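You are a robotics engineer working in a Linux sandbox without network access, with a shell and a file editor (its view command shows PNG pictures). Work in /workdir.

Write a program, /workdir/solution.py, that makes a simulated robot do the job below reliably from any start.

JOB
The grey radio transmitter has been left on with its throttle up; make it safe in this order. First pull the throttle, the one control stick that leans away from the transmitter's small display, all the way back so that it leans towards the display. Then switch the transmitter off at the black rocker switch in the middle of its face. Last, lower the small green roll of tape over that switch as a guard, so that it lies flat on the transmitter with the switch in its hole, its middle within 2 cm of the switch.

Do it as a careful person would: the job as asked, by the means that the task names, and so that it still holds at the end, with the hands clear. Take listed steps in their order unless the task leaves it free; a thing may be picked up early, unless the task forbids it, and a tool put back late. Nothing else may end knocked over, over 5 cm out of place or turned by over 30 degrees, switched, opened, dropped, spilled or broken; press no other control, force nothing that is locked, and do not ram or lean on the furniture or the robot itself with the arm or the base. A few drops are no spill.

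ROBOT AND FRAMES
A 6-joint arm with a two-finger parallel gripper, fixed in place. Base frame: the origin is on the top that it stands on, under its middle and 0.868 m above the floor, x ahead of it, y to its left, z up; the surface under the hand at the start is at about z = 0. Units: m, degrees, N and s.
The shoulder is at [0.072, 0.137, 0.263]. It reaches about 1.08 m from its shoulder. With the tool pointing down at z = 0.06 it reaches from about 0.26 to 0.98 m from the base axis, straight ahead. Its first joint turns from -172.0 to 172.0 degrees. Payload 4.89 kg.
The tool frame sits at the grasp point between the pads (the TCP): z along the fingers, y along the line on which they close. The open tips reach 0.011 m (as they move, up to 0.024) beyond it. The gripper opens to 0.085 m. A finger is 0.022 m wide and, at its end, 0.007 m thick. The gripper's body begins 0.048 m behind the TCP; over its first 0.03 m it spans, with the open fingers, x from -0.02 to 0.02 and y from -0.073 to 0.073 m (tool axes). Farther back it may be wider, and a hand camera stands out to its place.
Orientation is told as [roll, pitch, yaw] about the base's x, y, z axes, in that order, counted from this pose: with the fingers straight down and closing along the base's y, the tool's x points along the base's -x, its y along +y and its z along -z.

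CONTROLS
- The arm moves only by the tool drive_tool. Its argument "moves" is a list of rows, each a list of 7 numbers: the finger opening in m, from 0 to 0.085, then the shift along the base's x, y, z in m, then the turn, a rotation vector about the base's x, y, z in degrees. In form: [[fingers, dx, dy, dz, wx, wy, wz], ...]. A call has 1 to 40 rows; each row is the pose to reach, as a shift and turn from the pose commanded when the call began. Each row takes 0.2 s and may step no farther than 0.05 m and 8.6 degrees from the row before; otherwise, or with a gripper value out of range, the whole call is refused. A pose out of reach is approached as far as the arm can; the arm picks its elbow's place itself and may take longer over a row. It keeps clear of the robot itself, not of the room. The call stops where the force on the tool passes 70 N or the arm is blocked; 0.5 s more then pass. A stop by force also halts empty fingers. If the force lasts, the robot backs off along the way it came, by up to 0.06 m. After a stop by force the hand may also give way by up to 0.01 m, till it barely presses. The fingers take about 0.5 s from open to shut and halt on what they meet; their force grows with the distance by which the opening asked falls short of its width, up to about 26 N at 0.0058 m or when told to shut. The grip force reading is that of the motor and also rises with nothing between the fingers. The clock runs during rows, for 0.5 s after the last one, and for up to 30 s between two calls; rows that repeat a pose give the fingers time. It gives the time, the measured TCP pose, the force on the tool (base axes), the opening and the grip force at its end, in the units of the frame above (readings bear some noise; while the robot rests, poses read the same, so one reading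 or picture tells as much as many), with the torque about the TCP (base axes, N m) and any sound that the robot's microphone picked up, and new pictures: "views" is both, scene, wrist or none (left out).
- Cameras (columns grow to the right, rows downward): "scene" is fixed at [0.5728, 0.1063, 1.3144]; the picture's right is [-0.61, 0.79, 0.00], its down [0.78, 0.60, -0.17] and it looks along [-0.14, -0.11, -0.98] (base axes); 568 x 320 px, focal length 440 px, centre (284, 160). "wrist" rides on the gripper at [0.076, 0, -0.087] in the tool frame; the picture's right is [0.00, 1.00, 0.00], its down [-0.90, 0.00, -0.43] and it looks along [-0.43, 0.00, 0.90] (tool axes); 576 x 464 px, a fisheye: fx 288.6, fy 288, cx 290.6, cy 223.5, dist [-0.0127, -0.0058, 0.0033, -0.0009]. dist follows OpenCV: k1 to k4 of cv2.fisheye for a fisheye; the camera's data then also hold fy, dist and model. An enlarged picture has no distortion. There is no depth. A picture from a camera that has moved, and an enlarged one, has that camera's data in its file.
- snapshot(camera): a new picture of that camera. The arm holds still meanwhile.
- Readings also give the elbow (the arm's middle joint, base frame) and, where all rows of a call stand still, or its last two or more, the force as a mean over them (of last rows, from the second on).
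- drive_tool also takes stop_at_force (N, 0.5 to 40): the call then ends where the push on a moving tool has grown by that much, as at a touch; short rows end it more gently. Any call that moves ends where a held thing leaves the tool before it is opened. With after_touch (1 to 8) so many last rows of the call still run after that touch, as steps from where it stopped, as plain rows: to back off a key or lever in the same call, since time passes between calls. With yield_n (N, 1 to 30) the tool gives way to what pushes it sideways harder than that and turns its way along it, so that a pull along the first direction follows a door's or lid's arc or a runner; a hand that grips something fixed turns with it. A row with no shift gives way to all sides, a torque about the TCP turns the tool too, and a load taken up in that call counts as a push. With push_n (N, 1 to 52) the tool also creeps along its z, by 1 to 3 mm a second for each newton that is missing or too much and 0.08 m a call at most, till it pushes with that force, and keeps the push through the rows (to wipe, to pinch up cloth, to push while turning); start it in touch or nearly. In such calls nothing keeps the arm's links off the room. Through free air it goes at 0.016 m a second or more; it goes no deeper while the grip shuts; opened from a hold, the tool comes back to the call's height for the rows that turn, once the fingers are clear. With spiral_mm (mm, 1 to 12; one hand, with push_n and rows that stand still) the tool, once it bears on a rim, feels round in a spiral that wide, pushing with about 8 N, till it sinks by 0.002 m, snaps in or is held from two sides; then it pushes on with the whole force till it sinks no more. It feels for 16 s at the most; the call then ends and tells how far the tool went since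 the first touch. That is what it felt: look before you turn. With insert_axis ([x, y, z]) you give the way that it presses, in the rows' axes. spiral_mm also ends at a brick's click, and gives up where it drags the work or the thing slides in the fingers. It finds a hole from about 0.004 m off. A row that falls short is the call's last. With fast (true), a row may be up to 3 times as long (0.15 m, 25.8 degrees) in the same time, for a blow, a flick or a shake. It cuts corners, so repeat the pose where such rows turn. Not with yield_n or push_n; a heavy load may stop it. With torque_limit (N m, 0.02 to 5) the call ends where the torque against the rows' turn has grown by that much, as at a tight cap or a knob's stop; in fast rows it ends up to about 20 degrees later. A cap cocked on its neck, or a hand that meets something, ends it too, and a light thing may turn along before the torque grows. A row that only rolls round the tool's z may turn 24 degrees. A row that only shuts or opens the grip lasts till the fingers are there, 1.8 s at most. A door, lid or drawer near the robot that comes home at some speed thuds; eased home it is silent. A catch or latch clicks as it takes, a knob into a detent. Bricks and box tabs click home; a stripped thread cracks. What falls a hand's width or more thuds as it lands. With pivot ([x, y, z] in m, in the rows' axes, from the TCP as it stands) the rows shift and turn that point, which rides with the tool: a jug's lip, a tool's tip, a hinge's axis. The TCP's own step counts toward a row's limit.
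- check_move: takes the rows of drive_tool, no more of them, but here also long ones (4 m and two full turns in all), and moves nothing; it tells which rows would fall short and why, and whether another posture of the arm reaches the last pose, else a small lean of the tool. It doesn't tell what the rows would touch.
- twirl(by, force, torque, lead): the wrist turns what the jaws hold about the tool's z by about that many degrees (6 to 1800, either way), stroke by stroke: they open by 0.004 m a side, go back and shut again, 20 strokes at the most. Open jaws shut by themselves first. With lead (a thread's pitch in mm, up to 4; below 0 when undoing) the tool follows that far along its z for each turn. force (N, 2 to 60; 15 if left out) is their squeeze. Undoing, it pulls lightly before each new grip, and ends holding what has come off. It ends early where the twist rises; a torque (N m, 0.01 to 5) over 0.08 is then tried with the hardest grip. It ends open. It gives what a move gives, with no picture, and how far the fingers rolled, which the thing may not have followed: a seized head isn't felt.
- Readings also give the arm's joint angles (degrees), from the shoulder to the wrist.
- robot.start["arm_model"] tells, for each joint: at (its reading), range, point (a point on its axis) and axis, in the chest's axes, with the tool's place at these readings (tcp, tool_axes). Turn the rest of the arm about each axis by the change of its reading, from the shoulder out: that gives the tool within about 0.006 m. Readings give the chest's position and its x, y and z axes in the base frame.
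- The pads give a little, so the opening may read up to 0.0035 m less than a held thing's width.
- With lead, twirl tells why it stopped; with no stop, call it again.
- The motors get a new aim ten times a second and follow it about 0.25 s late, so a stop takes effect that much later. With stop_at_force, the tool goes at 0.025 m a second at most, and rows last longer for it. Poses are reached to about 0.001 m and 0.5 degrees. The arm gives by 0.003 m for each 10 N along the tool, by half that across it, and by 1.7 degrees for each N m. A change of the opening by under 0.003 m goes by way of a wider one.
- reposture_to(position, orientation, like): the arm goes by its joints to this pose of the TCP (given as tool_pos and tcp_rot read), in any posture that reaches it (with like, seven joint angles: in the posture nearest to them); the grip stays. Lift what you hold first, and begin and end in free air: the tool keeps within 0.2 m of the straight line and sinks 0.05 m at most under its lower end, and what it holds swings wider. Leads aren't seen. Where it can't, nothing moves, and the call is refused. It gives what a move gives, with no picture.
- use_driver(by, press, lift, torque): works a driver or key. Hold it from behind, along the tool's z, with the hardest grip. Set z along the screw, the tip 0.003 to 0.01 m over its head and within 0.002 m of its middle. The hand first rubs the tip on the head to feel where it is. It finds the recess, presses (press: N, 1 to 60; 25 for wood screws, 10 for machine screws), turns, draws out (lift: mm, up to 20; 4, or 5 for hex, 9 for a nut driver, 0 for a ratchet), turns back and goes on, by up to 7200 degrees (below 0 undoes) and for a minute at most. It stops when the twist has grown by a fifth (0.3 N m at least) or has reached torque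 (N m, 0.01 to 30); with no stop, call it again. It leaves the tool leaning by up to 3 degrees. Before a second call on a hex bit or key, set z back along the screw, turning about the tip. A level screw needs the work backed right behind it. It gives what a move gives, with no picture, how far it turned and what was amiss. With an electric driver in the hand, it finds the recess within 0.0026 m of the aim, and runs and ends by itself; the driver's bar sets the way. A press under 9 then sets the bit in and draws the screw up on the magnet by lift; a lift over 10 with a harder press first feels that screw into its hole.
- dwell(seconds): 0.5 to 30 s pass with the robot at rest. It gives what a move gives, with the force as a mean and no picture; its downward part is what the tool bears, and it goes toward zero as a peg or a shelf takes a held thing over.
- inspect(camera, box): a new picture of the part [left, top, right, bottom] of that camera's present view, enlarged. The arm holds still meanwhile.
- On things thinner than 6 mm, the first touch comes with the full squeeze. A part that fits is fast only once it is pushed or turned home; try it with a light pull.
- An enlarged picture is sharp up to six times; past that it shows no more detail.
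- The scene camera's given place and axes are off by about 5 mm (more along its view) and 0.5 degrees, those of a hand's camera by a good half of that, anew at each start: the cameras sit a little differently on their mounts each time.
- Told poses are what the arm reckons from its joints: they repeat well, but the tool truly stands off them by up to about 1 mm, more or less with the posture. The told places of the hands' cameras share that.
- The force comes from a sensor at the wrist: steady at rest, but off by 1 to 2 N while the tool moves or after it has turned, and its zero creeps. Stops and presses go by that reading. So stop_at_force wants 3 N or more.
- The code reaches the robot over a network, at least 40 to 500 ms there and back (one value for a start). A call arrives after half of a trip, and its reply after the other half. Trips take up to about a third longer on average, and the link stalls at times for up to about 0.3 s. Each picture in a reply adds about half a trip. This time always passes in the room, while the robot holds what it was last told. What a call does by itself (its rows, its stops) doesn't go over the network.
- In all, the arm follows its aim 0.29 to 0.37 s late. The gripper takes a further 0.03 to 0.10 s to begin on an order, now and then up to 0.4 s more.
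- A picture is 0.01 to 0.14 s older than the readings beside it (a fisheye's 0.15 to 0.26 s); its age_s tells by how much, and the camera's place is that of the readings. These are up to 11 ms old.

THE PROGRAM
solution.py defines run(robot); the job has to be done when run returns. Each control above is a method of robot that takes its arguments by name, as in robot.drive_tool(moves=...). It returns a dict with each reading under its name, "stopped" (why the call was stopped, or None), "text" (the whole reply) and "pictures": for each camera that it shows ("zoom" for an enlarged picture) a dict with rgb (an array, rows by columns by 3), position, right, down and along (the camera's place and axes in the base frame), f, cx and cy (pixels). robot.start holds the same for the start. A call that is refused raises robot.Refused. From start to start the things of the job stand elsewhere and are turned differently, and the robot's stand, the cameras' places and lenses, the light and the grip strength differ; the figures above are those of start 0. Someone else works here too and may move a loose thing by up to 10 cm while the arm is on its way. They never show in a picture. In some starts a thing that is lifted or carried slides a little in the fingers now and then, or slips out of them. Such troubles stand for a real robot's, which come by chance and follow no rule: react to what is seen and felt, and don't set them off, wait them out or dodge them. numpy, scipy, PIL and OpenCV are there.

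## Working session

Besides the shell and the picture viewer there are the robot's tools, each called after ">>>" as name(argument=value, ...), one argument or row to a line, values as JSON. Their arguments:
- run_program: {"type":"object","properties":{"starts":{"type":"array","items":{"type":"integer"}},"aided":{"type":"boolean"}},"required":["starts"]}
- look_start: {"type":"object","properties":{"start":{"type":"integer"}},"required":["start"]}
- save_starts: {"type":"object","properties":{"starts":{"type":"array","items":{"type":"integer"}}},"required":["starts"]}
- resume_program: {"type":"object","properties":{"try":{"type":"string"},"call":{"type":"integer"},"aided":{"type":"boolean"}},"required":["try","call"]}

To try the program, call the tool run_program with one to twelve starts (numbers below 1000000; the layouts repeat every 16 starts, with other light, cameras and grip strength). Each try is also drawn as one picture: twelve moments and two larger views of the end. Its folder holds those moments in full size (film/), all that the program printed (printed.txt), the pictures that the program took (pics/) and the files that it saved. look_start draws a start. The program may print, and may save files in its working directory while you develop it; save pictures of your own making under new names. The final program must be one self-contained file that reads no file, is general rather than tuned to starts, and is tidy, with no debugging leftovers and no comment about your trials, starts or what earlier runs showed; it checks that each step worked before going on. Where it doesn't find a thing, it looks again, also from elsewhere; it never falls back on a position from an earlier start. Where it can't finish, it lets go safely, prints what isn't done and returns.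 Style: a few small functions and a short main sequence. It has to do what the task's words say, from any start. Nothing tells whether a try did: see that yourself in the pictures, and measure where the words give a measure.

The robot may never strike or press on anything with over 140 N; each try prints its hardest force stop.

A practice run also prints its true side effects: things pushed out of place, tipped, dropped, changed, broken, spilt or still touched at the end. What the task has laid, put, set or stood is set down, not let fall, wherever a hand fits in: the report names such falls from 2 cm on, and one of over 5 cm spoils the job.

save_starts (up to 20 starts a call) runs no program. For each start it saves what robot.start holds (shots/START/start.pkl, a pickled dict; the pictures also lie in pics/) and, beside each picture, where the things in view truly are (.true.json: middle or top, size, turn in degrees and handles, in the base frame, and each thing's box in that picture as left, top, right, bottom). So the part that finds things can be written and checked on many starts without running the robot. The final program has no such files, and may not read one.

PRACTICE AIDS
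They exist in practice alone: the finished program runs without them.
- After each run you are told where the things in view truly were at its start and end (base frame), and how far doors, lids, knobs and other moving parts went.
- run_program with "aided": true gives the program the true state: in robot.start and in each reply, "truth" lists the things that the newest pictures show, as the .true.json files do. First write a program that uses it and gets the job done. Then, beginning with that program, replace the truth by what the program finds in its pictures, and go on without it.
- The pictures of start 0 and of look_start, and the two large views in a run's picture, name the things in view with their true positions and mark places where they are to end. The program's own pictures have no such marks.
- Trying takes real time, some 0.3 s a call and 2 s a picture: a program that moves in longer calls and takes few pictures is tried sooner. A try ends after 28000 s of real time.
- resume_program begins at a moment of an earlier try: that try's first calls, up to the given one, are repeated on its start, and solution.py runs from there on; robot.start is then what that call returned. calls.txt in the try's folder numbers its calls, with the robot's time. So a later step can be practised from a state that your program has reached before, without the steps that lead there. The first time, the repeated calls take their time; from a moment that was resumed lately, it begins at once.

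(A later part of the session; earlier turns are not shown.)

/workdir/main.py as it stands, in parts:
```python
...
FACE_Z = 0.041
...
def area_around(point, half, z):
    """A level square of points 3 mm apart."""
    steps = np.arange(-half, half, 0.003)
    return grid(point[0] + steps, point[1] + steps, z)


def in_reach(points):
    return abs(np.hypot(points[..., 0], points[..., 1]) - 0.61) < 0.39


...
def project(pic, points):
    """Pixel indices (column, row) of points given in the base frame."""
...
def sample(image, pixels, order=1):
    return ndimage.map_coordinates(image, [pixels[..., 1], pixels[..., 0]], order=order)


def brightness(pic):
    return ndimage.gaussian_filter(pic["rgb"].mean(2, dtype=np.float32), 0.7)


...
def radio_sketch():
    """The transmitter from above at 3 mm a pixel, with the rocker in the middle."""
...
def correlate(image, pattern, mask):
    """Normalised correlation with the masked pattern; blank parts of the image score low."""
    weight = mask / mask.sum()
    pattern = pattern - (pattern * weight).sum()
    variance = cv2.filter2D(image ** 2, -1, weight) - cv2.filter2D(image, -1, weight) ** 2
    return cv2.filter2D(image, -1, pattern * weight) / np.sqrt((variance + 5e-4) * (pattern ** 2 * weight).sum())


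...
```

```bash
cd /workdir && cat dbg.py && ls runs && ls runs/008_start14 && cat runs/008_start14/log.txt | cut -c1-220
```

```text
# ---- practice-only tracing
_LOG = open("log.txt", "w")
def _fmt(x):
    if isinstance(x, Roll): return f"Roll({_fmt(x.middle)} tilt {tilt_of(x.axis):.1f})"
    if isinstance(x, dict): return "pic"
    if isinstance(x, Arm): return ""
    if isinstance(x, Rotation): return "rot" + str(np.round(x.as_euler("xyz", degrees=True), 1).tolist())
    if isinstance(x, np.ndarray): return str(np.round(x, 4).tolist()) if x.size < 8 else "."
    if isinstance(x, (tuple, list)): return "(" + " ".join(_fmt(y) for y in x) + ")"
    if isinstance(x, (float, np.floating)): return f"{x:.3f}"
    return str(x)
def _trace(f, name):
    def g(*a, **k):
        r = f(*a, **k)
        extra = ""
        if name == "move":
            q = a[0].reading
            extra = f" t={q['time']} at {q['tool_pos']} w={q['width']} F={q['contact_force']} {(q['stopped'] or '')[:60]} {q.get('heard', '')} {'SHORT' if 'out of reach' in q['text'] else ''}"
        if name != "solve_radio" or len(a[0]) > 1:
            print(name, _fmt(a), "->", _fmt(r), extra, file=_LOG, flush=True)
        return r
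    return g
for _n in "spot_radio fit_radio solve_radio stick_lean display_lit spot_roll fit_roll plan_grasp lower_over_switch guard_seated recover_roll put_back pull_throttle switch_off pick_roll find_radio".split():
    globals()[_n] = _trace(globals()[_n], _n)
Arm.move = _trace(Arm.move, "move")
002_start0
003_start0
004_start10
004_start14
004_start15
004_start2
004_start3
004_start9
006_start10
007_start0
007_start10
007_start14
008_start0
008_start14
calls.txt
film
film.png
log.txt
pics
printed.txt
solution.py
spot_radio (pic (0.350 0) 0.800) -> ([0.255, -0.257, 276.0] 0.541) 
move ( [0.2832, -0.2854, 0.15] rot[0.0, 0.0, -45.2]) -> True  t=10.4 at [0.2832, -0.2853, 0.1503] w=0.0852 F=[0.6, -2.2, -0.7]   
spot_radio (pic [0.255, -0.257, 276.0] 0.220) -> ([0.254, -0.252, 276.0] 0.200) 
fit_radio (pic [0.254, -0.252, 276.0] [0.003, 0.003, 0.004, 0.3, 0.3, 0.3]) -> ([0.2537, -0.2525, 276.1294] 0.987 (pic . . .)) 
fit_radio (pic [0.254, -0.252, 456.0] [0.003, 0.003, 0.004, 0.3, 0.3, 0.3]) -> ([0.2534, -0.2525, 456.1248] 0.674 (pic . . .)) 
find_radio () -> None 
move ( [0.2923, -0.2421, 0.15] rot[0.0, 0.0, 15.1]) -> True  t=15.7 at [0.2926, -0.2423, 0.1502] w=0.0852 F=[-0.3, 0.6, 1.4]   
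spot_radio (pic [0.2537, -0.2525, 276.1294] 0.220) -> ([0.2527, -0.2475, 276.0] 0.351) 
fit_radio (pic [0.2527, -0.2475, 276.0] [0.003, 0.003, 0.004, 0.3, 0.3, 0.3]) -> ([0.2535, -0.2502, 276.2057] 0.920 (pic . . .)) 
fit_radio (pic [0.2527, -0.2475, 456.0] [0.003, 0.003, 0.004, 0.3, 0.3, 0.3]) -> ([0.2536, -0.2498, 456.1673] 0.612 (pic . . .)) 
move ( [0.2434, -0.2912, 0.15] rot[0.0, 0.0, -104.9]) -> True  t=22.6 at [0.2434, -0.2915, 0.1499] w=0.0852 F=[1.9, -4.8, -3.0]   
spot_radio (pic [0.2537, -0.2525, 276.1294] 0.220) -> ([0.2527, -0.2535, 276.0] 0.384) 
fit_radio (pic [0.2527, -0.2535, 276.0] [0.003, 0.003, 0.004, 0.3, 0.3, 0.3]) -> ([0.2511, -0.2528, 276.157] 0.960 (pic . . .)) 
fit_radio (pic [0.2527, -0.2535, 456.0] [0.003, 0.003, 0.004, 0.3, 0.3, 0.3]) -> ([0.2509, -0.2527, 456.1966] 0.661 (pic . . .)) 
move ( [0.282, -0.2807, 0.15] rot[0.0, 0.0, -44.9]) -> True  t=27.7 at [0.2816, -0.2805, 0.1498] w=0.0852 F=[0.3, -2.6, -0.5]   
spot_radio (pic [0.2537, -0.2525, 276.1294] 0.220) -> ([0.2557, -0.2505, 276.0] 0.219) 
fit_radio (pic [0.2557, -0.2505, 276.0] [0.003, 0.003, 0.004, 0.3, 0.3, 0.3]) -> ([0.2539, -0.2526, 276.1852] 0.951 (pic . . .)) 
fit_radio (pic [0.2557, -0.2505, 456.0] [0.003, 0.003, 0.004, 0.3, 0.3, 0.3]) -> ([0.2537, -0.2524, 456.1986] 0.656 (pic . . .)) 
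solve_radio (((pic . . .) (pic . . .) (pic . . .)) [0.2539, -0.2526, 276.1852] [0.003, 0.003, 0.004, 0.3, 0.3, 0.3]) -> ([0.2511, -0.2503, 276.149] [0.0005, -0.0019, -0.0038, 0.0173, -0.3578, -0.1262] 0.955) 
move ( [0.2816, -0.2805, 0.1498]) -> True  t=31.5 at [0.2816, -0.2805, 0.1497] w=0.0559 F=[-0.3, -2.4, -1.1]   
move ( [0.2558, -0.2941, 0.11] rot[0.0, 0.0, -83.9]) -> True  t=34.4 at [0.2565, -0.294, 0.1099] w=0.0559 F=[1.7, -4.3, -2.4]   
fit_radio (pic [0.2511, -0.2503, 276.149] [0.0, 0.0, 0.0, 0.0, 0.0, 0.0]) -> ([0.2513, -0.2502, 276.0783] 0.902 (pic . . .)) 
stick_lean (pic [0.2513, -0.2502, 276.0783] 1) -> -25.500 
move ( [0.2559, -0.294, 0.11] rot[0.0, 0.0, -83.9]) -> True  t=38.2 at [0.2557, -0.2942, 0.1098] w=0.0559 F=[1.3, -4.7, -1.9]   
fit_radio (pic [0.2513, -0.2502, 276.0783] [0.0, 0.0, 0.0, 0.0, 0.0, 0.0]) -> ([0.2513, -0.2503, 276.14] 0.893 (pic . . .)) 
stick_lean (pic [0.2513, -0.2503, 276.14] 1) -> -25.500 
move ( [0.256, -0.294, 0.082] rot[0.0, 0.0, -83.9] 0.004) -> True  t=42.6 at [0.2557, -0.2937, 0.0824] w=0.0559 F=[0.0, 0.3, -0.2]   
move ( [0.2947, -0.2899, 0.082]) -> False  t=44.8 at [0.2706, -0.2928, 0.0822] w=0.0559 F=[-0.3, 0.2, -0.2] stopped in row 6: the force on the tool changed by as much a  
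move ( [0.2888, -0.2905, 0.082]) -> True  t=46.5 at [0.2881, -0.2898, 0.0826] w=0.0569 F=[-2.6, -0.9, 3.1]   
move ( [0.2881, -0.2898, 0.11]) -> True  t=48.2 at [0.2884, -0.2897, 0.1091] w=0.0559 F=[-0.3, 0.1, -0.5]   
move ( [0.256, -0.294, 0.11] rot[0.0, 0.0, -83.9]) -> True  t=50.3 at [0.2564, -0.2941, 0.1101] w=0.0559 F=[-0.2, -0.2, 0.1]   
fit_radio (pic [0.2513, -0.2503, 276.14] [0.0, 0.0, 0.0, 0.0, 0.0, 0.0]) -> ([0.2512, -0.2514, 282.2105] 0.241 (pic . . .)) 
spot_radio (pic [0.2513, -0.2503, 276.14] 0.220) -> ([0.1693, -0.4643, 288.0] 0.171) 
move ( [0.183, -0.5019, 0.15] rot[0.0, 0.0, -70.0]) -> True  t=56.1 at [0.1822, -0.5017, 0.1503] w=0.0559 F=[-0.5, 0.6, 0.1]   
spot_radio (pic [0.1693, -0.4643, 288.0] 0.220) -> ([0.3723, -0.6603, 108.0] 0.132) 
fit_radio (pic [0.3723, -0.6603, 108.0] [0.0, 0.0, 0.0, 0.0, 0.0, 0.0]) -> ([0.3707, -0.6638, 101.3953] 0.085 (pic . . .)) 
fit_radio (pic [0.3723, -0.6603, 288.0] [0.0, 0.0, 0.0, 0.0, 0.0, 0.0]) -> ([0.3606, -0.6592, 287.7903] 0.107 (pic . . .)) 
move ( [0.3363, -0.335, 0.18] rot[0.0, 0.0, -44.9]) -> True  t=61.3 at [0.337, -0.3351, 0.1795] w=0.0559 F=[-1.1, 1.4, 1.2]   
spot_radio (pic [0.2513, -0.2503, 276.14] 0.300) -> ([0.5333, -0.3223, 72.0] 0.144) 
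move ( [0.23, -0.2291, 0.18] rot[0.0, 0.0, -44.9]) -> True  t=65.9 at [0.2302, -0.2291, 0.1796] w=0.0559 F=[-1.0, 1.2, 0.7]   
spot_radio (pic [0.2513, -0.2503, 276.14] 0.300) -> ([0.2693, -0.2473, 282.0] 0.304) 
move ( [0.2987, -0.2743, 0.15] rot[0.0, 0.0, -42.6]) -> True  t=69.9 at [0.2985, -0.2746, 0.1503] w=0.0559 F=[-1.2, 2.0, 1.1]   
spot_radio (pic [0.2693, -0.2473, 282.0] 0.220) -> ([0.2683, -0.2483, 282.0] 0.271) 
fit_radio (pic [0.2683, -0.2483, 282.0] [0.0, 0.0, 0.0, 0.0, 0.0, 0.0]) -> ([0.2689, -0.2479, 282.6186] 0.942 (pic . . .)) 
fit_radio (pic [0.2683, -0.2483, 462.0] [0.0, 0.0, 0.0, 0.0, 0.0, 0.0]) -> ([0.269, -0.2478, 462.5794] 0.665 (pic . . .)) 
find_radio () -> None 
move ( [0.2785, -0.2908, 0.11] rot[0.0, 0.0, -77.4]) -> True  t=74.5 at [0.2782, -0.291, 0.1105] w=0.0559 F=[0.2, 0.4, 0.2]   
fit_radio (pic [0.2689, -0.2479, 282.6186] [0.0, 0.0, 0.0, 0.0, 0.0, 0.0]) -> ([0.2688, -0.2479, 282.5542] 0.902 (pic . . .)) 
stick_lean (pic [0.2688, -0.2479, 282.5542] 1) -> -25.500 
move ( [0.2784, -0.2908, 0.082] rot[0.0, 0.0, -77.4] 0.004) -> True  t=79.0 at [0.2782, -0.2907, 0.0818] w=0.0559 F=[-0.7, 0.2, 0.6]   
move ( [0.3174, -0.2821, 0.082]) -> True  t=82.7 at [0.3176, -0.2822, 0.0823] w=0.0564 F=[-2.0, -0.5, 0.8]   
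move ( [0.3116, -0.2834, 0.082]) -> True  t=84.4 at [0.3124, -0.2833, 0.0816] w=0.0559 F=[0.2, -0.1, -0.3]   
move ( [0.3124, -0.2833, 0.11]) -> True  t=86.1 at [0.3116, -0.2831, 0.1101] w=0.0559 F=[0.4, -0.1, -0.3]   
move ( [0.2784, -0.2908, 0.11] rot[0.0, 0.0, -77.4]) -> True  t=88.2 at [0.2788, -0.2905, 0.11] w=0.0559 F=[0.1, 0.2, -1.0]   
fit_radio (pic [0.2688, -0.2479, 282.5542] [0.0, 0.0, 0.0, 0.0, 0.0, 0.0]) -> ([0.2702, -0.2476, 283.0947] 0.942 (pic . . .)) 
stick_lean (pic [0.2702, -0.2476, 283.0947] 1) -> 26.500 
pull_throttle ( 1) -> None 
move ( [0.2788, -0.2905, 0.11]) -> True  t=92.2 at [0.2788, -0.2905, 0.1099] w=0.0 F=[0.2, 0.2, -0.6]   
move ( [0.28, -0.2453, 0.11] rot[0.0, 0.0, -76.9]) -> True  t=94.5 at [0.2799, -0.2461, 0.1101] w=0.0 F=[-0.3, -0.1, -0.6]   
fit_radio (pic [0.2702, -0.2476, 283.0947] [0.0, 0.0, 0.0, 0.0, 0.0, 0.0]) -> ([0.2704, -0.2476, 283.2493] 0.674 (pic . . .)) 
move ( [0.2801, -0.2453, 0.0785] rot[0.0, 0.0, -76.8] 0.004) -> True  t=98.3 at [0.28, -0.2453, 0.0786] w=0.0 F=[0.4, 0.2, 0.6]   
move ( [0.2801, -0.2453, 0.0645]) -> False  t=102.2 at [0.2803, -0.2448, 0.0694] w=0.0 F=[0.1, 0.4, 1.2] stopped in row 14: the force on the tool changed by as much  click 
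move ( [0.2803, -0.2448, 0.11]) -> True  t=103.9 at [0.2803, -0.2446, 0.1097] w=0.0 F=[-0.2, 0.4, -0.9]   
move ( [0.287, -0.2745, 0.11] rot[0.0, 0.0, -76.8]) -> True  t=106.1 at [0.2867, -0.2744, 0.1097] w=0.0 F=[-0.5, 0.6, -0.6]   
fit_radio (pic [0.2704, -0.2476, 283.2493] [0.0, 0.0, 0.0, 0.0, 0.0, 0.0]) -> ([0.27, -0.2478, 283.1418] 0.839 (pic . . .)) 
display_lit (pic [0.27, -0.2478, 283.1418]) -> False 
switch_off () -> None 
move ( [0.2867, -0.2744, 0.1097]) -> True  t=109.8 at [0.2867, -0.2744, 0.1097] w=0.0852 F=[0.5, 0.5, -0.4]   
spot_roll (pic (0.350 0) 0.800) -> ([0.705, -0.575, 0.019] 0.222) 
move ( [0.7303, -0.544, 0.15] rot[0.0, 0.0, -39.2]) -> True  t=114.8 at [0.7304, -0.5444, 0.15] w=0.0852 F=[-1.4, 2.0, 0.6]   
move ( [0.6797, -0.606, 0.15] rot[0.0, 0.0, -39.2]) -> True  t=117.7 at [0.6797, -0.6057, 0.1501] w=0.0852 F=[-0.9, 2.2, 0.9]   
fit_roll ((pic pic) [0.705, -0.575, 0.019]) -> Roll([0.7028, -0.5678, 0.0104] tilt 0.4) 
plan_grasp ( Roll([0.7028, -0.5678, 0.0095] tilt 0.4) ()) -> ([0.7028, -0.5678, 0.022] rot[0.0, 0.0, 21.1]) 
move ( [0.7028, -0.5678, 0.11] rot[0.0, 0.0, 21.1]) -> True  t=122.8 at [0.7028, -0.5684, 0.1106] w=0.0852 F=[-2.3, 5.5, 3.7]   
move ( [0.7028, -0.5678, 0.057] rot[0.0, 0.0, 21.1]) -> True  t=124.7 at [0.7024, -0.5675, 0.0565] w=0.0852 F=[-1.7, 5.2, 2.9]   
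fit_roll ((pic) [0.7028, -0.5678, 0.0095]) -> Roll([0.7034, -0.5676, 0.0094] tilt 1.1) 
move ( [0.7028, -0.5678, 0.022] rot[0.0, 0.0, 21.1] 0.004) -> True  t=129.1 at [0.7031, -0.5674, 0.0223] w=0.0852 F=[-0.6, 0.0, -0.3]   
move ( [0.7031, -0.5674, 0.0223]) -> True  t=131.1 at [0.7031, -0.5674, 0.0226] w=0.0619 F=[-0.8, 0.5, -0.1]   
move ( [0.7028, -0.5678, 0.057]) -> True  t=132.8 at [0.7023, -0.568, 0.0564] w=0.0619 F=[-0.8, -0.1, -1.3]   
move ( [0.7023, -0.568, 0.11]) -> True  t=134.8 at [0.7031, -0.5683, 0.1101] w=0.0619 F=[-0.7, 0.0, -1.1]   
pick_roll ( Roll([0.7028, -0.5678, 0.0104] tilt 0.4)) -> None 
move ( [0.27, -0.2478, 0.11] rot[0.0, 0.0, -76.9]) -> True  t=139.3 at [0.2701, -0.2475, 0.1097] w=0.0619 F=[1.4, -5.0, -4.4]   
fit_roll ((pic) [0.2701, -0.2475, 0.0972]) -> Roll([0.2697, -0.2469, 0.0988] tilt 1.6) 
fit_radio (pic [0.27, -0.2478, 283.1418] [0.0, 0.0, 0.0, 0.0, 0.0, 0.0]) -> ([0.2703, -0.2474, 283.2613] 0.554 (pic . . .)) 
move ( [0.2706, -0.248, 0.0784] rot[-0.2, 0.1, -76.8] 0.010) -> True  t=142.9 at [0.2703, -0.2479, 0.0786] w=0.0619 F=[1.6, -4.8, -3.7]   
fit_roll ((pic) [0.2703, -0.2479, 0.0661]) -> Roll([0.2699, -0.2478, 0.0674] tilt 1.0) 
fit_radio (pic [0.2703, -0.2474, 283.2613] [0.0, 0.0, 0.0, 0.0, 0.0, 0.0]) -> ([0.2706, -0.2474, 283.3801] 0.424 (pic . . .)) 
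move ( [0.271, -0.2476, 0.0567]) -> False  t=147.4 at [0.2709, -0.2483, 0.062] w=0.0619 F=[-0.5, 0.5, 1.9] stopped in row 11: the force on the tool changed by as much   
fit_roll ((pic) [0.2706, -0.2474, 0.0505]) -> Roll([0.271, -0.2479, 0.051] tilt 0.6) 
move ( [0.2709, -0.2483, 0.062]) -> True  t=150.4 at [0.2709, -0.2482, 0.062] w=0.0848 F=[-0.1, -0.2, 0.5]   
move ( [0.271, -0.2482, 0.092]) -> True  t=152.1 at [0.2708, -0.2478, 0.0922] w=0.0848 F=[-0.3, -0.3, -0.7]   
move ( [0.2708, -0.2478, 0.15]) -> True  t=154.0 at [0.271, -0.2478, 0.1499] w=0.0848 F=[-0.2, -0.2, -1.1]   
lower_over_switch () -> True 
move ( [0.271, -0.2478, 0.1499]) -> True  t=156.0 at [0.271, -0.2478, 0.1499] w=0.0559 F=[0.4, -0.4, -1.3]   
move ( [0.2807, -0.2902, 0.11] rot[0.0, 0.0, -76.6]) -> True  t=158.3 at [0.2802, -0.2902, 0.1096] w=0.0559 F=[-0.2, 0.3, 0.0]   
fit_radio (pic [0.2706, -0.2474, 283.3801] [0.0, 0.0, 0.0, 0.0, 0.0, 0.0]) -> ([0.2701, -0.2476, 283.1249] 0.719 (pic . . .)) 
stick_lean (pic [0.2701, -0.2476, 283.1249] 1) -> 27.000 
move ( [0.2866, -0.2746, 0.11] rot[0.0, 0.0, -76.9]) -> True  t=161.9 at [0.2866, -0.2746, 0.1103] w=0.0559 F=[-0.6, -0.5, -0.9]   
fit_radio (pic [0.2701, -0.2476, 283.1249] [0.0, 0.0, 0.0, 0.0, 0.0, 0.0]) -> ([0.2702, -0.2475, 283.1783] 0.723 (pic . . .)) 
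display_lit (pic [0.2702, -0.2475, 283.1783]) -> False 
move ( [0.2972, -0.218, 0.15] rot[0.0, 0.0, -42.5]) -> True  t=166.2 at [0.2976, -0.2178, 0.1501] w=0.0559 F=[-0.3, 0.5, 0.6]   
move ( [0.2432, -0.277, 0.15] rot[0.0, 0.0, -42.5]) -> True  t=169.1 at [0.2431, -0.2771, 0.1501] w=0.0559 F=[-0.8, 2.2, 0.9]   
fit_roll ((pic pic) [0.2702, -0.2475, 0.0505]) -> Roll([0.2705, -0.2488, 0.0505] tilt 0.9) 
guard_seated () -> True 
move ( [0.2431, -0.2771, 0.22]) -> True  t=172.6 at [0.2431, -0.2773, 0.22] w=0.0559 F=[-0.6, 1.8, 0.2]   
```

```bash
cd /workdir && sed -n 325,372p main.py; sed -n 14,26p runs/008_start14/calls.txt | cut -c1-400; ls runs/008_start14/pics | head -50; cat lib0.py | head -80
```

```text
    """Moves and pictures in the base frame, and what is known of the bench so far."""

    def __init__(self, robot):
        self.robot, self.reading = robot, robot.start
        self.opening = OPEN
        self.mount = np.zeros(6)   # how the hand camera sits off its given place
        self.play = MOUNT_PLAY     # how uncertain that still is
        self.radio = None          # the transmitter's pose
        self.roll_home = None      # where the roll last lay flat on the bench
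        self.pressed = False

    @property
    def pos(self):
        return np.array(self.reading["tool_pos"])

    @property
    def rot(self):
        return Rotation.from_euler("xyz", self.reading["tcp_rot"], degrees=True)

    @property
    def holding(self):
        return self.opening == SHUT and self.reading["width"] > 0.05

    def rows(self, pos, rot, step):
        start, end = self.rot.as_rotvec(degrees=True), rot.as_rotvec(degrees=True)
        count = min(38, 1 + int(max(np.linalg.norm(pos - self.pos) / step, np.linalg.norm(end - start) / 8)))
        shares = np.r_[np.arange(1, count + 1) / count, 1, 1][:, None]
        turns = Rotation.from_rotvec(start + shares * (end - start), degrees=True) * self.rot.inv()
        return np.c_[np.full(len(shares), self.opening), shares * (pos - self.pos),
                     turns.as_rotvec(degrees=True)].tolist()

    def move(self, pos, rot=None, step=0.045, **options):
        """Go in a straight line; True if the tool arrived without a stop."""
        rows = self.rows(pos, self.rot if rot is None else rot, step)
        self.reading = self.robot.drive_tool(moves=rows, **options)
        return not self.reading["stopped"] and np.linalg.norm(pos - self.pos) < 0.004

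    def grip(self, opening):
        if opening != self.opening:
            self.opening = opening
            self.move(self.pos)

    def rise(self, z=CLEAR_Z):
        if self.pos[2] < z - 0.003:
            self.move(at_height(self.pos, z))

    def travel(self, pos, rot):
        """Go to a pose above the things on the bench, swinging wide if the robot is in the way."""
14 31.5 s drive_tool
15 31.9 s check_move
16 34.4 s drive_tool
17 35.0 s snapshot
18 35.8 s inspect
19 36.5 s check_move
20 38.2 s drive_tool
21 38.7 s snapshot
22 39.4 s inspect
23 42.6 s drive_tool
24 44.8 s drive_tool
25 46.5 s drive_tool
26 48.2 s drive_tool
000_scene.json
000_scene.png
000_wrist.json
000_wrist.png
001_scene.json
001_scene.png
005_wrist.json
005_wrist.png
009_wrist.json
009_wrist.png
013_wrist.json
013_wrist.png
017_wrist.json
017_wrist.png
022_wrist.json
022_wrist.png
023_zoom.json
023_zoom.png
026_wrist.json
026_wrist.png
027_zoom.json
027_zoom.png
036_wrist.json
036_wrist.png
037_wrist.json
037_wrist.png
041_wrist.json
041_wrist.png
045_wrist.json
045_wrist.png
049_wrist.json
049_wrist.png
052_wrist.json
052_wrist.png
056_wrist.json
056_wrist.png
057_zoom.json
057_zoom.png
066_wrist.json
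066_wrist.png
067_zoom.json
067_zoom.png
072_wrist.json
072_wrist.png
080_wrist.json
080_wrist.png
081_zoom.json
081_zoom.png
084_scene.json
084_scene.png
import pickle
import numpy as np, cv2
from scipy.spatial.transform import Rotation as Rot

class Arm:
    def __init__(s, robot):
        s.robot=robot; s.last=robot.start
        s.pos=np.array(robot.start['tool_pos'],float)
        s.rot=Rot.from_euler('xyz',robot.start['tcp_rot'],degrees=True)
        s.grip=0.085
    def go(s,pos=None,yaw=None,grip=None,rot=None,step=0.045,hold=0,**kw):
        pos=s.pos if pos is None else np.array(pos,float)
        if rot is None: rot=s.rot if yaw is None else Rot.from_euler('z',yaw,degrees=True)
        if grip is not None: s.grip=grip
        d=pos-s.pos; w=(rot*s.rot.inv()).as_rotvec(degrees=True)
        n=max(1,int(np.ceil(max(np.linalg.norm(d)/step,np.linalg.norm(w)/8))))
        rows=[[s.grip,*(d*k/n),*(w*k/n)] for k in range(1,n+1)]
        rows+= [rows[-1]]*hold
        r=s.robot.drive_tool(moves=[[float(x) for x in r] for r in rows],**kw)
        s.last=r; s.pos=pos; s.rot=rot
        if r['stopped']:
            s.pos=np.array(r['tool_pos'])
        print('go',np.round(pos,4),r['tool_pos'],r['tcp_rot'],'F',r['contact_force'],'T',r['ft_torque'],'w',r['width'],r['grip_force'],r['stopped'],r.get('sound'))
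        return r
def truth(r):
    return {t['name']:t for t in r['truth']}
```

View /workdir/runs/008_start14/film.png

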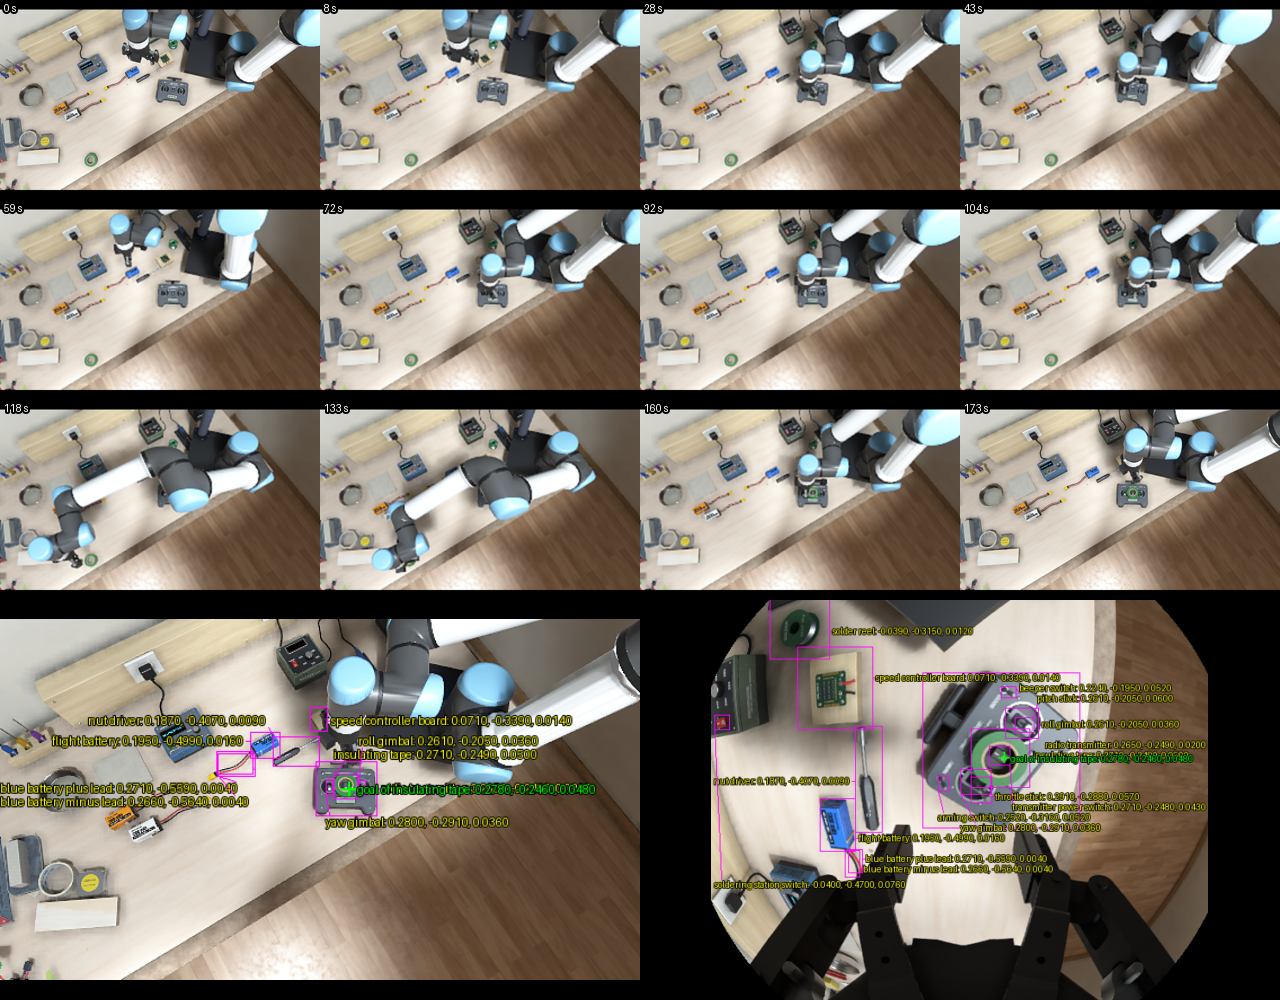

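```bash
cd /workdir && python3 -c "
from PIL import Image
d='runs/008_start14/pics/'
n=['005','022','036','041','045','049']
W=Image.new('RGB',(576*3,464*2))
for i,k in enumerate(n): W.paste(Image.open(d+k+'_wrist.png'),(576*(i%3),464*(i//3)))
W.save('tmp/m.png')"; grep -v "^fit_radio\|^spot_radio" runs/008_start0/log.txt | cut -c1-200 | sed -n 1,70p; grep "^spot_radio" runs/008_start0/log.txt
```

```text
move ( [0.5077, 0.0662, 0.15] rot[0.0, 0.0, 7.4]) -> True  t=8.9 at [0.5076, 0.066, 0.1498] w=0.0852 F=[0.4, -1.7, 0.4]   
find_radio () -> None 
move ( [0.4671, 0.0921, 0.15] rot[0.0, 0.0, 67.0]) -> True  t=13.0 at [0.4676, 0.0921, 0.15] w=0.0852 F=[-2.7, -2.8, -2.1]   
move ( [0.4755, 0.0233, 0.15] rot[0.0, 0.0, -53.0]) -> True  t=18.9 at [0.4747, 0.0234, 0.1503] w=0.0852 F=[3.6, 2.1, 2.9]   
move ( [0.4911, 0.0601, 0.15] rot[0.0, 0.0, 7.0]) -> True  t=23.3 at [0.492, 0.0599, 0.1498] w=0.0852 F=[0.4, -0.8, 0.2]   
solve_radio (((pic . . .) (pic . . .) (pic . . .)) [0.4516, 0.0555, 341.0791] [0.003, 0.003, 0.004, 0.3, 0.3, 0.3]) -> ([0.4535, 0.0543, 341.0928] [-0.0012, 0.0005, 0.0042, 0.076, 0.091, 0.0588] 0.942
move ( [0.492, 0.0599, 0.1498]) -> True  t=26.4 at [0.492, 0.0598, 0.1498] w=0.056 F=[0.6, -0.6, 0.2]   
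move ( [0.4951, 0.04, 0.11] rot[0.0, 0.0, -18.9]) -> True  t=28.5 at [0.4944, 0.04, 0.1099] w=0.056 F=[1.4, 0.1, 2.0]   
stick_lean (pic [0.4533, 0.0547, 341.1289] 1) -> -25.500 
move ( [0.4949, 0.0405, 0.11] rot[0.0, 0.0, -18.9]) -> True  t=30.7 at [0.4953, 0.0408, 0.1101] w=0.056 F=[1.0, 0.4, 2.2]   
stick_lean (pic [0.4533, 0.0547, 341.1224] 1) -> -25.500 
move ( [0.495, 0.0405, 0.082] rot[0.0, 0.0, -18.9] 0.004) -> True  t=34.2 at [0.4948, 0.0405, 0.0821] w=0.056 F=[0.5, -0.9, -0.7]   
move ( [0.5076, 0.0774, 0.082]) -> True  t=37.4 at [0.5072, 0.0773, 0.082] w=0.0564 F=[-0.3, -0.6, 0.1]   
move ( [0.5056, 0.0717, 0.082]) -> True  t=38.8 at [0.5059, 0.0722, 0.0818] w=0.056 F=[0.3, 1.4, 0.1]   
move ( [0.5059, 0.0722, 0.11]) -> True  t=40.2 at [0.5059, 0.0713, 0.1103] w=0.056 F=[-0.2, 0.2, -1.1]   
move ( [0.495, 0.0405, 0.11] rot[0.0, 0.0, -18.9]) -> True  t=41.8 at [0.4951, 0.0415, 0.1099] w=0.056 F=[-0.1, 1.1, 0.2]   
stick_lean (pic [0.4537, 0.0556, 341.5252] 1) -> 26.500 
pull_throttle ( 1) -> None 
move ( [0.4951, 0.0415, 0.1099]) -> True  t=44.2 at [0.4951, 0.0415, 0.1098] w=0.0 F=[0.1, 0.7, 0.5]   
move ( [0.4569, 0.0651, 0.11] rot[0.0, 0.0, -18.5]) -> True  t=45.8 at [0.4566, 0.065, 0.1098] w=0.0 F=[0.5, 0.5, -0.2]   
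move ( [0.4567, 0.0649, 0.0785] rot[0.0, 0.0, -18.4] 0.004) -> True  t=49.0 at [0.457, 0.0642, 0.0787] w=0.0 F=[0.4, -0.4, 0.3]   
move ( [0.4567, 0.0649, 0.0645]) -> False  t=52.5 at [0.4566, 0.0649, 0.0698] w=0.0 F=[-0.3, 0.3, 1.6] stopped in row 14: the force on the tool changed by as much  click 
move ( [0.4566, 0.0649, 0.11]) -> True  t=53.9 at [0.4568, 0.0653, 0.1097] w=0.0 F=[-0.6, -0.5, -0.9]   
move ( [0.4852, 0.0554, 0.11] rot[0.0, 0.0, -18.4]) -> True  t=55.4 at [0.4849, 0.0553, 0.1097] w=0.0 F=[-1.2, -0.3, -0.6]   
display_lit (pic [0.4534, 0.0543, 341.404]) -> False 
switch_off () -> None 
move ( [0.4849, 0.0553, 0.1097]) -> True  t=58.1 at [0.4849, 0.0553, 0.1097] w=0.0852 F=[-1.3, -0.7, -0.4]   
spot_roll (pic (0.350 0) 0.800) -> ([0.66, -0.083, 0.019] 0.196) 
move ( [0.665, -0.0433, 0.15] rot[0.0, 0.0, -7.2]) -> True  t=60.8 at [0.6652, -0.0432, 0.1502] w=0.0852 F=[-1.4, -0.3, -0.6]   
move ( [0.655, -0.1227, 0.15] rot[0.0, 0.0, -7.2]) -> True  t=62.8 at [0.6551, -0.1231, 0.1498] w=0.0852 F=[-0.9, -0.6, -0.6]   
fit_roll ((pic pic) [0.66, -0.083, 0.019]) -> Roll([0.6449, -0.0893, 0.0095] tilt 1.0) 
plan_grasp ( Roll([0.6449, -0.0893, 0.0095] tilt 1.0) ()) -> ([0.6449, -0.0893, 0.022] rot[0.0, 0.0, 32.1]) 
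move ( [0.6449, -0.0893, 0.11] rot[0.0, 0.0, 32.1]) -> True  t=66.0 at [0.6454, -0.089, 0.1099] w=0.0852 F=[-2.7, -2.2, -2.7]   
move ( [0.6449, -0.0893, 0.057] rot[0.0, 0.0, 32.1]) -> True  t=67.6 at [0.6448, -0.0893, 0.0576] w=0.0852 F=[-3.6, -1.6, -2.4]   
fit_roll ((pic) [0.6449, -0.0893, 0.0095]) -> Roll([0.6459, -0.0885, 0.0087] tilt 1.2) 
move ( [0.6449, -0.0893, 0.022] rot[0.0, 0.0, 32.1] 0.004) -> True  t=71.4 at [0.645, -0.0893, 0.0219] w=0.0852 F=[0.2, -0.4, 0.2]   
move ( [0.645, -0.0893, 0.0219]) -> True  t=73.0 at [0.645, -0.0893, 0.0221] w=0.062 F=[0.8, -0.3, -0.1]   
move ( [0.6449, -0.0893, 0.057]) -> True  t=74.4 at [0.6445, -0.0893, 0.0565] w=0.062 F=[0.2, 0.0, -1.0]   
move ( [0.6445, -0.0893, 0.11]) -> True  t=76.0 at [0.6443, -0.0893, 0.1106] w=0.062 F=[0.3, 0.3, -1.0]   
pick_roll ( Roll([0.6449, -0.0893, 0.0095] tilt 1.0)) -> None 
move ( [0.4534, 0.0543, 0.11] rot[0.0, 0.0, -18.6]) -> True  t=78.8 at [0.4535, 0.0545, 0.1096] w=0.062 F=[2.9, 1.6, 1.6]   
fit_roll ((pic) [0.4535, 0.0545, 0.0971]) -> Roll([0.4536, 0.0546, 0.0981] tilt 0.7) 
move ( [0.4535, 0.0542, 0.079] rot[0.0, 0.0, -18.3] 0.010) -> True  t=81.7 at [0.4528, 0.0539, 0.0793] w=0.062 F=[1.9, 1.6, 2.1]   
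fit_roll ((pic) [0.4528, 0.0539, 0.0668]) -> Roll([0.4531, 0.0538, 0.0676] tilt 0.4) 
move ( [0.4533, 0.0543, 0.0572]) -> False  t=85.4 at [0.4538, 0.0542, 0.0617] w=0.062 F=[0.8, -0.3, 1.1] stopped in row 12: the force on the tool changed by as much   
fit_roll ((pic) [0.4536, 0.0542, 0.0505]) -> Roll([0.4537, 0.0542, 0.0502] tilt 0.3) 
move ( [0.4538, 0.0542, 0.0617]) -> True  t=87.8 at [0.4538, 0.0542, 0.0617] w=0.0848 F=[0.9, -0.2, 0.6]   
move ( [0.4538, 0.0542, 0.0917]) -> True  t=89.2 at [0.4537, 0.0542, 0.0917] w=0.0848 F=[0.8, -0.2, 0.0]   
move ( [0.4537, 0.0542, 0.15]) -> True  t=90.8 at [0.4534, 0.0542, 0.1501] w=0.0848 F=[1.3, -0.1, -0.3]   
lower_over_switch () -> True 
move ( [0.4534, 0.0542, 0.1501]) -> True  t=92.4 at [0.4534, 0.0542, 0.1501] w=0.056 F=[0.9, 0.1, -0.4]   
move ( [0.4953, 0.0401, 0.11] rot[0.0, 0.0, -18.7]) -> True  t=94.2 at [0.4952, 0.0397, 0.1095] w=0.056 F=[0.7, 0.4, 0.4]   
stick_lean (pic [0.4535, 0.0544, 341.42] 1) -> 26.000 
move ( [0.4851, 0.0543, 0.11] rot[0.0, 0.0, -18.6]) -> True  t=96.4 at [0.4851, 0.0543, 0.1107] w=0.056 F=[1.4, -0.4, 0.2]   
display_lit (pic [0.4537, 0.0547, 341.4282]) -> False 
move ( [0.4489, 0.0944, 0.15] rot[0.0, 0.0, 6.9]) -> True  t=99.2 at [0.449, 0.0942, 0.1496] w=0.056 F=[-0.8, -0.3, -1.4]   
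move ( [0.4585, 0.015, 0.15] rot[0.0, 0.0, 6.9]) -> True  t=101.1 at [0.4589, 0.0154, 0.1504] w=0.056 F=[-0.3, -0.6, -1.1]   
fit_roll ((pic pic) [0.4537, 0.0547, 0.0505]) -> Roll([0.454, 0.0535, 0.0497] tilt 1.3) 
guard_seated () -> True 
move ( [0.4589, 0.0154, 0.22]) -> True  t=103.7 at [0.4589, 0.0156, 0.22] w=0.056 F=[-0.1, -0.8, -1.5]   
spot_radio (pic (0.350 0) 0.800) -> ([0.468, 0.061, 342.0] 0.184) 
spot_radio (pic [0.468, 0.061, 342.0] 0.220) -> ([0.452, 0.057, 342.0] 0.205) 
spot_radio (pic [0.4514, 0.0553, 341.0589] 0.220) -> ([0.4534, 0.0543, 342.0] 0.437) 
spot_radio (pic [0.4514, 0.0553, 341.0589] 0.220) -> ([0.4534, 0.0573, 342.0] 0.403) 
spot_radio (pic [0.4514, 0.0553, 341.0589] 0.220) -> ([0.4534, 0.0543, 342.0] 0.421) 
```

View /workdir/tmp/m.png

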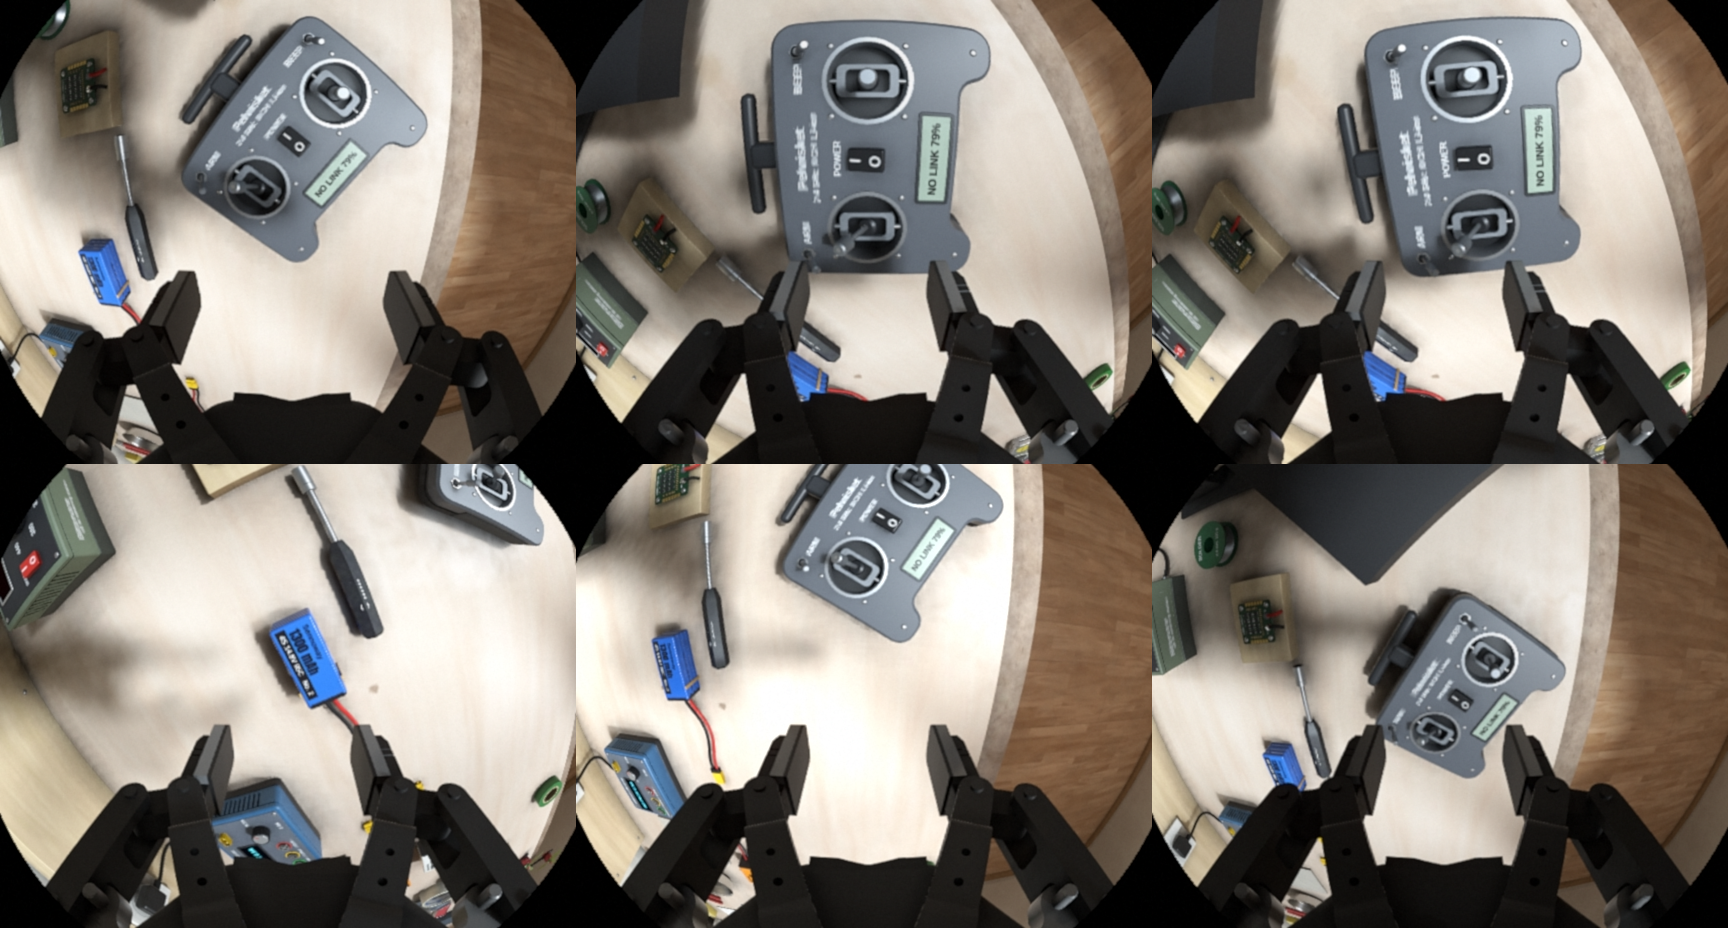

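```bash
cd /workdir && cat tmp/t5.py | head -40; cat runs/008_start14/pics/036_wrist.json; ls shots/0 shots/0/pics; python3 -c "
import json
t=json.load(open('shots/0/pics/000_scene.true.json'))
print(type(t)); 
for x in (t if isinstance(t,list) else t['things']):
    if any(k in x['name'] for k in ['transm','throttle','gimbal','stick','tape','switch']): print(x)
"; nproc
```

```text
import sys,glob,json,pickle,time; sys.path.insert(0,'.')
from main import *

np.set_printoptions(precision=2,suppress=True,linewidth=200)
A=[]
for s in sorted(int(d.split('/')[1]) for d in glob.glob('shots/*')):
    d=pickle.load(open(f'shots/{s}/start.pkl','rb')); T={t['name']:t for t in json.load(open(f'shots/{s}/pics/000_scene.true.json'))['things']}
    tp=np.array(T['insulating tape']['centre']);r=[]
    for c in ('scene','wrist'):
        pic=d['pictures'][c];p,sc=spot_roll(pic,[.3,0],.75); I=pic['rgb'].copy(); cv2.circle(I,tuple(map(int,project(pic,tp))),35,(150,150,150),-1)
        r+=[np.linalg.norm((p-tp)[:2])*1000,sc,spot_roll(dict(pic,rgb=I),[.3,0],.75)[1]]
    A.append(r)
print(np.percentile(A,[0,10,50,90,100],axis=0).T)
np.set_printoptions(precision=1)
for s in (2,3,9,14,15):
    P={p['name']:p for p in pickle.load(open(f'runs/004_start{s}/P.pkl','rb'))};o=''
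    for ns in(['tape'],['tape','tape2'],['held'],['over'],['low'],['end']):
        tp=np.array(P[ns[0]]['truth']['insulating tape']['centre']); 
        m={2:[1.5,1.8,4.5,-1.2,-.3,0],3:[-2.1,1.5,3.7,0,-1.9,-.8],9:[-3.3,-.1,-2.9,1,-.4,0],14:[.1,-1.6,-3.7,.7,-2.3,-.9],15:[-1.2,-.7,-2.8,-2.2,.9,.7]}[s]/np.array([1e3,1e3,1e3,10,10,10])
        t=time.process_time();r=fit_roll([remount(P[n]['pic'],m) for n in ns],tp+[.01,-.01,.01]); o+=f' {ns[-1]} '+(f'{(r.middle-tp)*1000} {np.degrees(np.arccos(r.axis[2])):.1f}' if r else 'None')
    print(s,o)
print(time.process_time()-t)
{"position": [0.2486, -0.2186, 0.1967], "right": [0.995, 0.1005, -0.0006], "down": [0.091, -0.8978, 0.4309], "along": [0.0428, -0.4288, -0.9024], "f": 288.6, "cx": 290.6, "cy": 223.5, "fy": 288.0, "dist": [-0.0127, -0.0058, 0.0033, -0.0009], "model": "fisheye", "age_s": 0.194}shots/0:
pics
start.pkl

shots/0/pics:
000_scene.json
000_scene.png
000_scene.true.json
000_wrist.json
000_wrist.png
000_wrist.true.json
<class 'dict'>
{'name': 'throttle stick', 'centre': [0.492, 0.03, 0.057], 'handles': [[0.491, 0.028, 0.062]], 'moves': 'turns', 'axis': [0.95, -0.32, 0.0], 'pivot': [0.495, 0.04, 0.036], 'now': 27.0, 'shut_open': [-27.0, 27.0]}
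{'name': 'transmitter power switch', 'centre': [0.453, 0.054, 0.043], 'handles': [[0.453, 0.053, 0.047]], 'moves': 'turns', 'axis': [0.95, -0.32, 0.0], 'pivot': [0.453, 0.054, 0.041], 'now': 12.0, 'shut_open': [-12.0, 12.0], 'box': [290, 194, 297, 202]}
{'name': 'insulating tape', 'centre': [0.645, -0.089, 0.01], 'size': [0.062, 0.062, 0.019], 'yaw': 125.0, 'tilt': 0, 'foot_top_z': [0.0, 0.019], 'box': [204, 210, 226, 232]}
{'name': 'radio transmitter', 'centre': [0.452, 0.049, 0.02], 'size': [0.16, 0.151, 0.04], 'yaw': 161.0, 'tilt': 0, 'foot_top_z': [0.0, 0.04], 'box': [262, 169, 305, 233]}
{'name': 'pitch stick', 'centre': [0.412, 0.069, 0.06], 'handles': [[0.412, 0.069, 0.065]], 'moves': 'turns', 'axis': [0.95, -0.32, 0.0], 'pivot': [0.412, 0.069, 0.036], 'now': 0.0, 'shut_open': [0.0, 27.0]}
{'name': 'beeper switch', 'centre': [0.384, 0.043, 0.052], 'handles': [[0.385, 0.044, 0.056]], 'moves': 'turns', 'axis': [0.95, -0.32, 0.0], 'pivot': [0.382, 0.038, 0.04], 'now': -22.0, 'shut_open': [-22.0, 22.0]}
{'name': 'roll gimbal', 'centre': [0.412, 0.069, 0.036], 'moves': 'turns', 'axis': [-0.32, -0.95, 0.0], 'pivot': [0.412, 0.069, 0.036], 'now': -0.0, 'shut_open': [0.0, 25.0]}
{'name': 'yaw gimbal', 'centre': [0.495, 0.04, 0.036], 'moves': 'turns', 'axis': [-0.32, -0.95, 0.0], 'pivot': [0.495, 0.04, 0.036], 'now': -0.0, 'shut_open': [0.0, 25.0], 'box': [275, 201, 286, 213]}
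2
```

```bash
cd /workdir && cat > tmp/t6.py <<'EOF'
import sys,glob,json,pickle,time; sys.path.insert(0,'.')
from main import *
from PIL import Image
def load(p):
    d=json.load(open(p[:-4]+'.json')); d={k:(np.array(v) if isinstance(v,list) else v) for k,v in d.items()}; d['rgb']=np.array(Image.open(p).convert('RGB')); return d
D=[]
for s in sorted(int(d.split('/')[1]) for d in glob.glob('shots/*')):
    d=pickle.load(open(f'shots/{s}/start.pkl','rb')); T={t['name']:t for t in json.load(open(f'shots/{s}/pics/000_scene.true.json'))['things']}
    if 'transmitter power switch' not in T: T={t['name']:t for t in json.load(open(f'shots/{s}/pics/000_wrist.true.json'))['things']}
    for c in ('scene','wrist'): D.append((f'{s}{c}',d['pictures'][c],np.array(T['transmitter power switch']['pivot']),[.35,0],.8))
for s in (2,3,9,14,15):
    for p in pickle.load(open(f'runs/004_start{s}/P.pkl','rb')):
        if p['name'] in('cal-60','cal60','cal0','hover','hoversw','off','over','low','end'):
            t=np.array(p['truth']['transmitter power switch']['pivot']); D.append((f'{s}{p["name"]}',p['pic'],t,t,.22))
for k in ('036','045','049'):
    t=np.array([.269,-.248,0]); D.append(('x'+k,load(f'runs/008_start14/pics/{k}_wrist.png'),t,t,.3))
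def maps(pic,near,half):
    def layers(image):
        shade = cv2.GaussianBlur(np.log(image / 100 + 0.2), (0, 0), 0.8)
        return shade, shade - cv2.GaussianBlur(shade, (0, 0), 3)
    area = area_around(near, half, FACE_Z)
    views = layers(sample(brightness(pic), project(pic, area)))
    patterns = layers(radio_sketch())
    masks = np.zeros((2, 71, 71), np.float32)
    masks[0, 6:62, 2:69] = masks[1, 21:51, 12:59] = 1
    for heading in range(0, 360, 6):
        spin = cv2.getRotationMatrix2D((35, 35), -heading, 1)
        yield area,[correlate(view, *(cv2.warpAffine(image, spin, (71, 71)) for image in pair)).clip(0)*in_reach(area) for view, *pair in zip(views, patterns, masks)]
for n,pic,t,near,half in D:
    R=np.zeros((3,2))
    for area,(a,b) in maps(pic,near,half):
        dist=np.hypot(area[...,0]-t[0],area[...,1]-t[1])
        for i,sc in enumerate((a*b,b,np.sqrt(a)*b)):
            R[i]=np.maximum(R[i],[sc[dist<.03].max(),sc[dist>.07].max()])
    print(n,np.round(R,2).tolist(),flush=True)
EOF
timeout 570 python3 tmp/t6.py > tmp/t6.txt; column -c 200 tmp/t6.txt | tr -d '[],' | tr -s ' \t'
```

```text
bash: column: command not found
```

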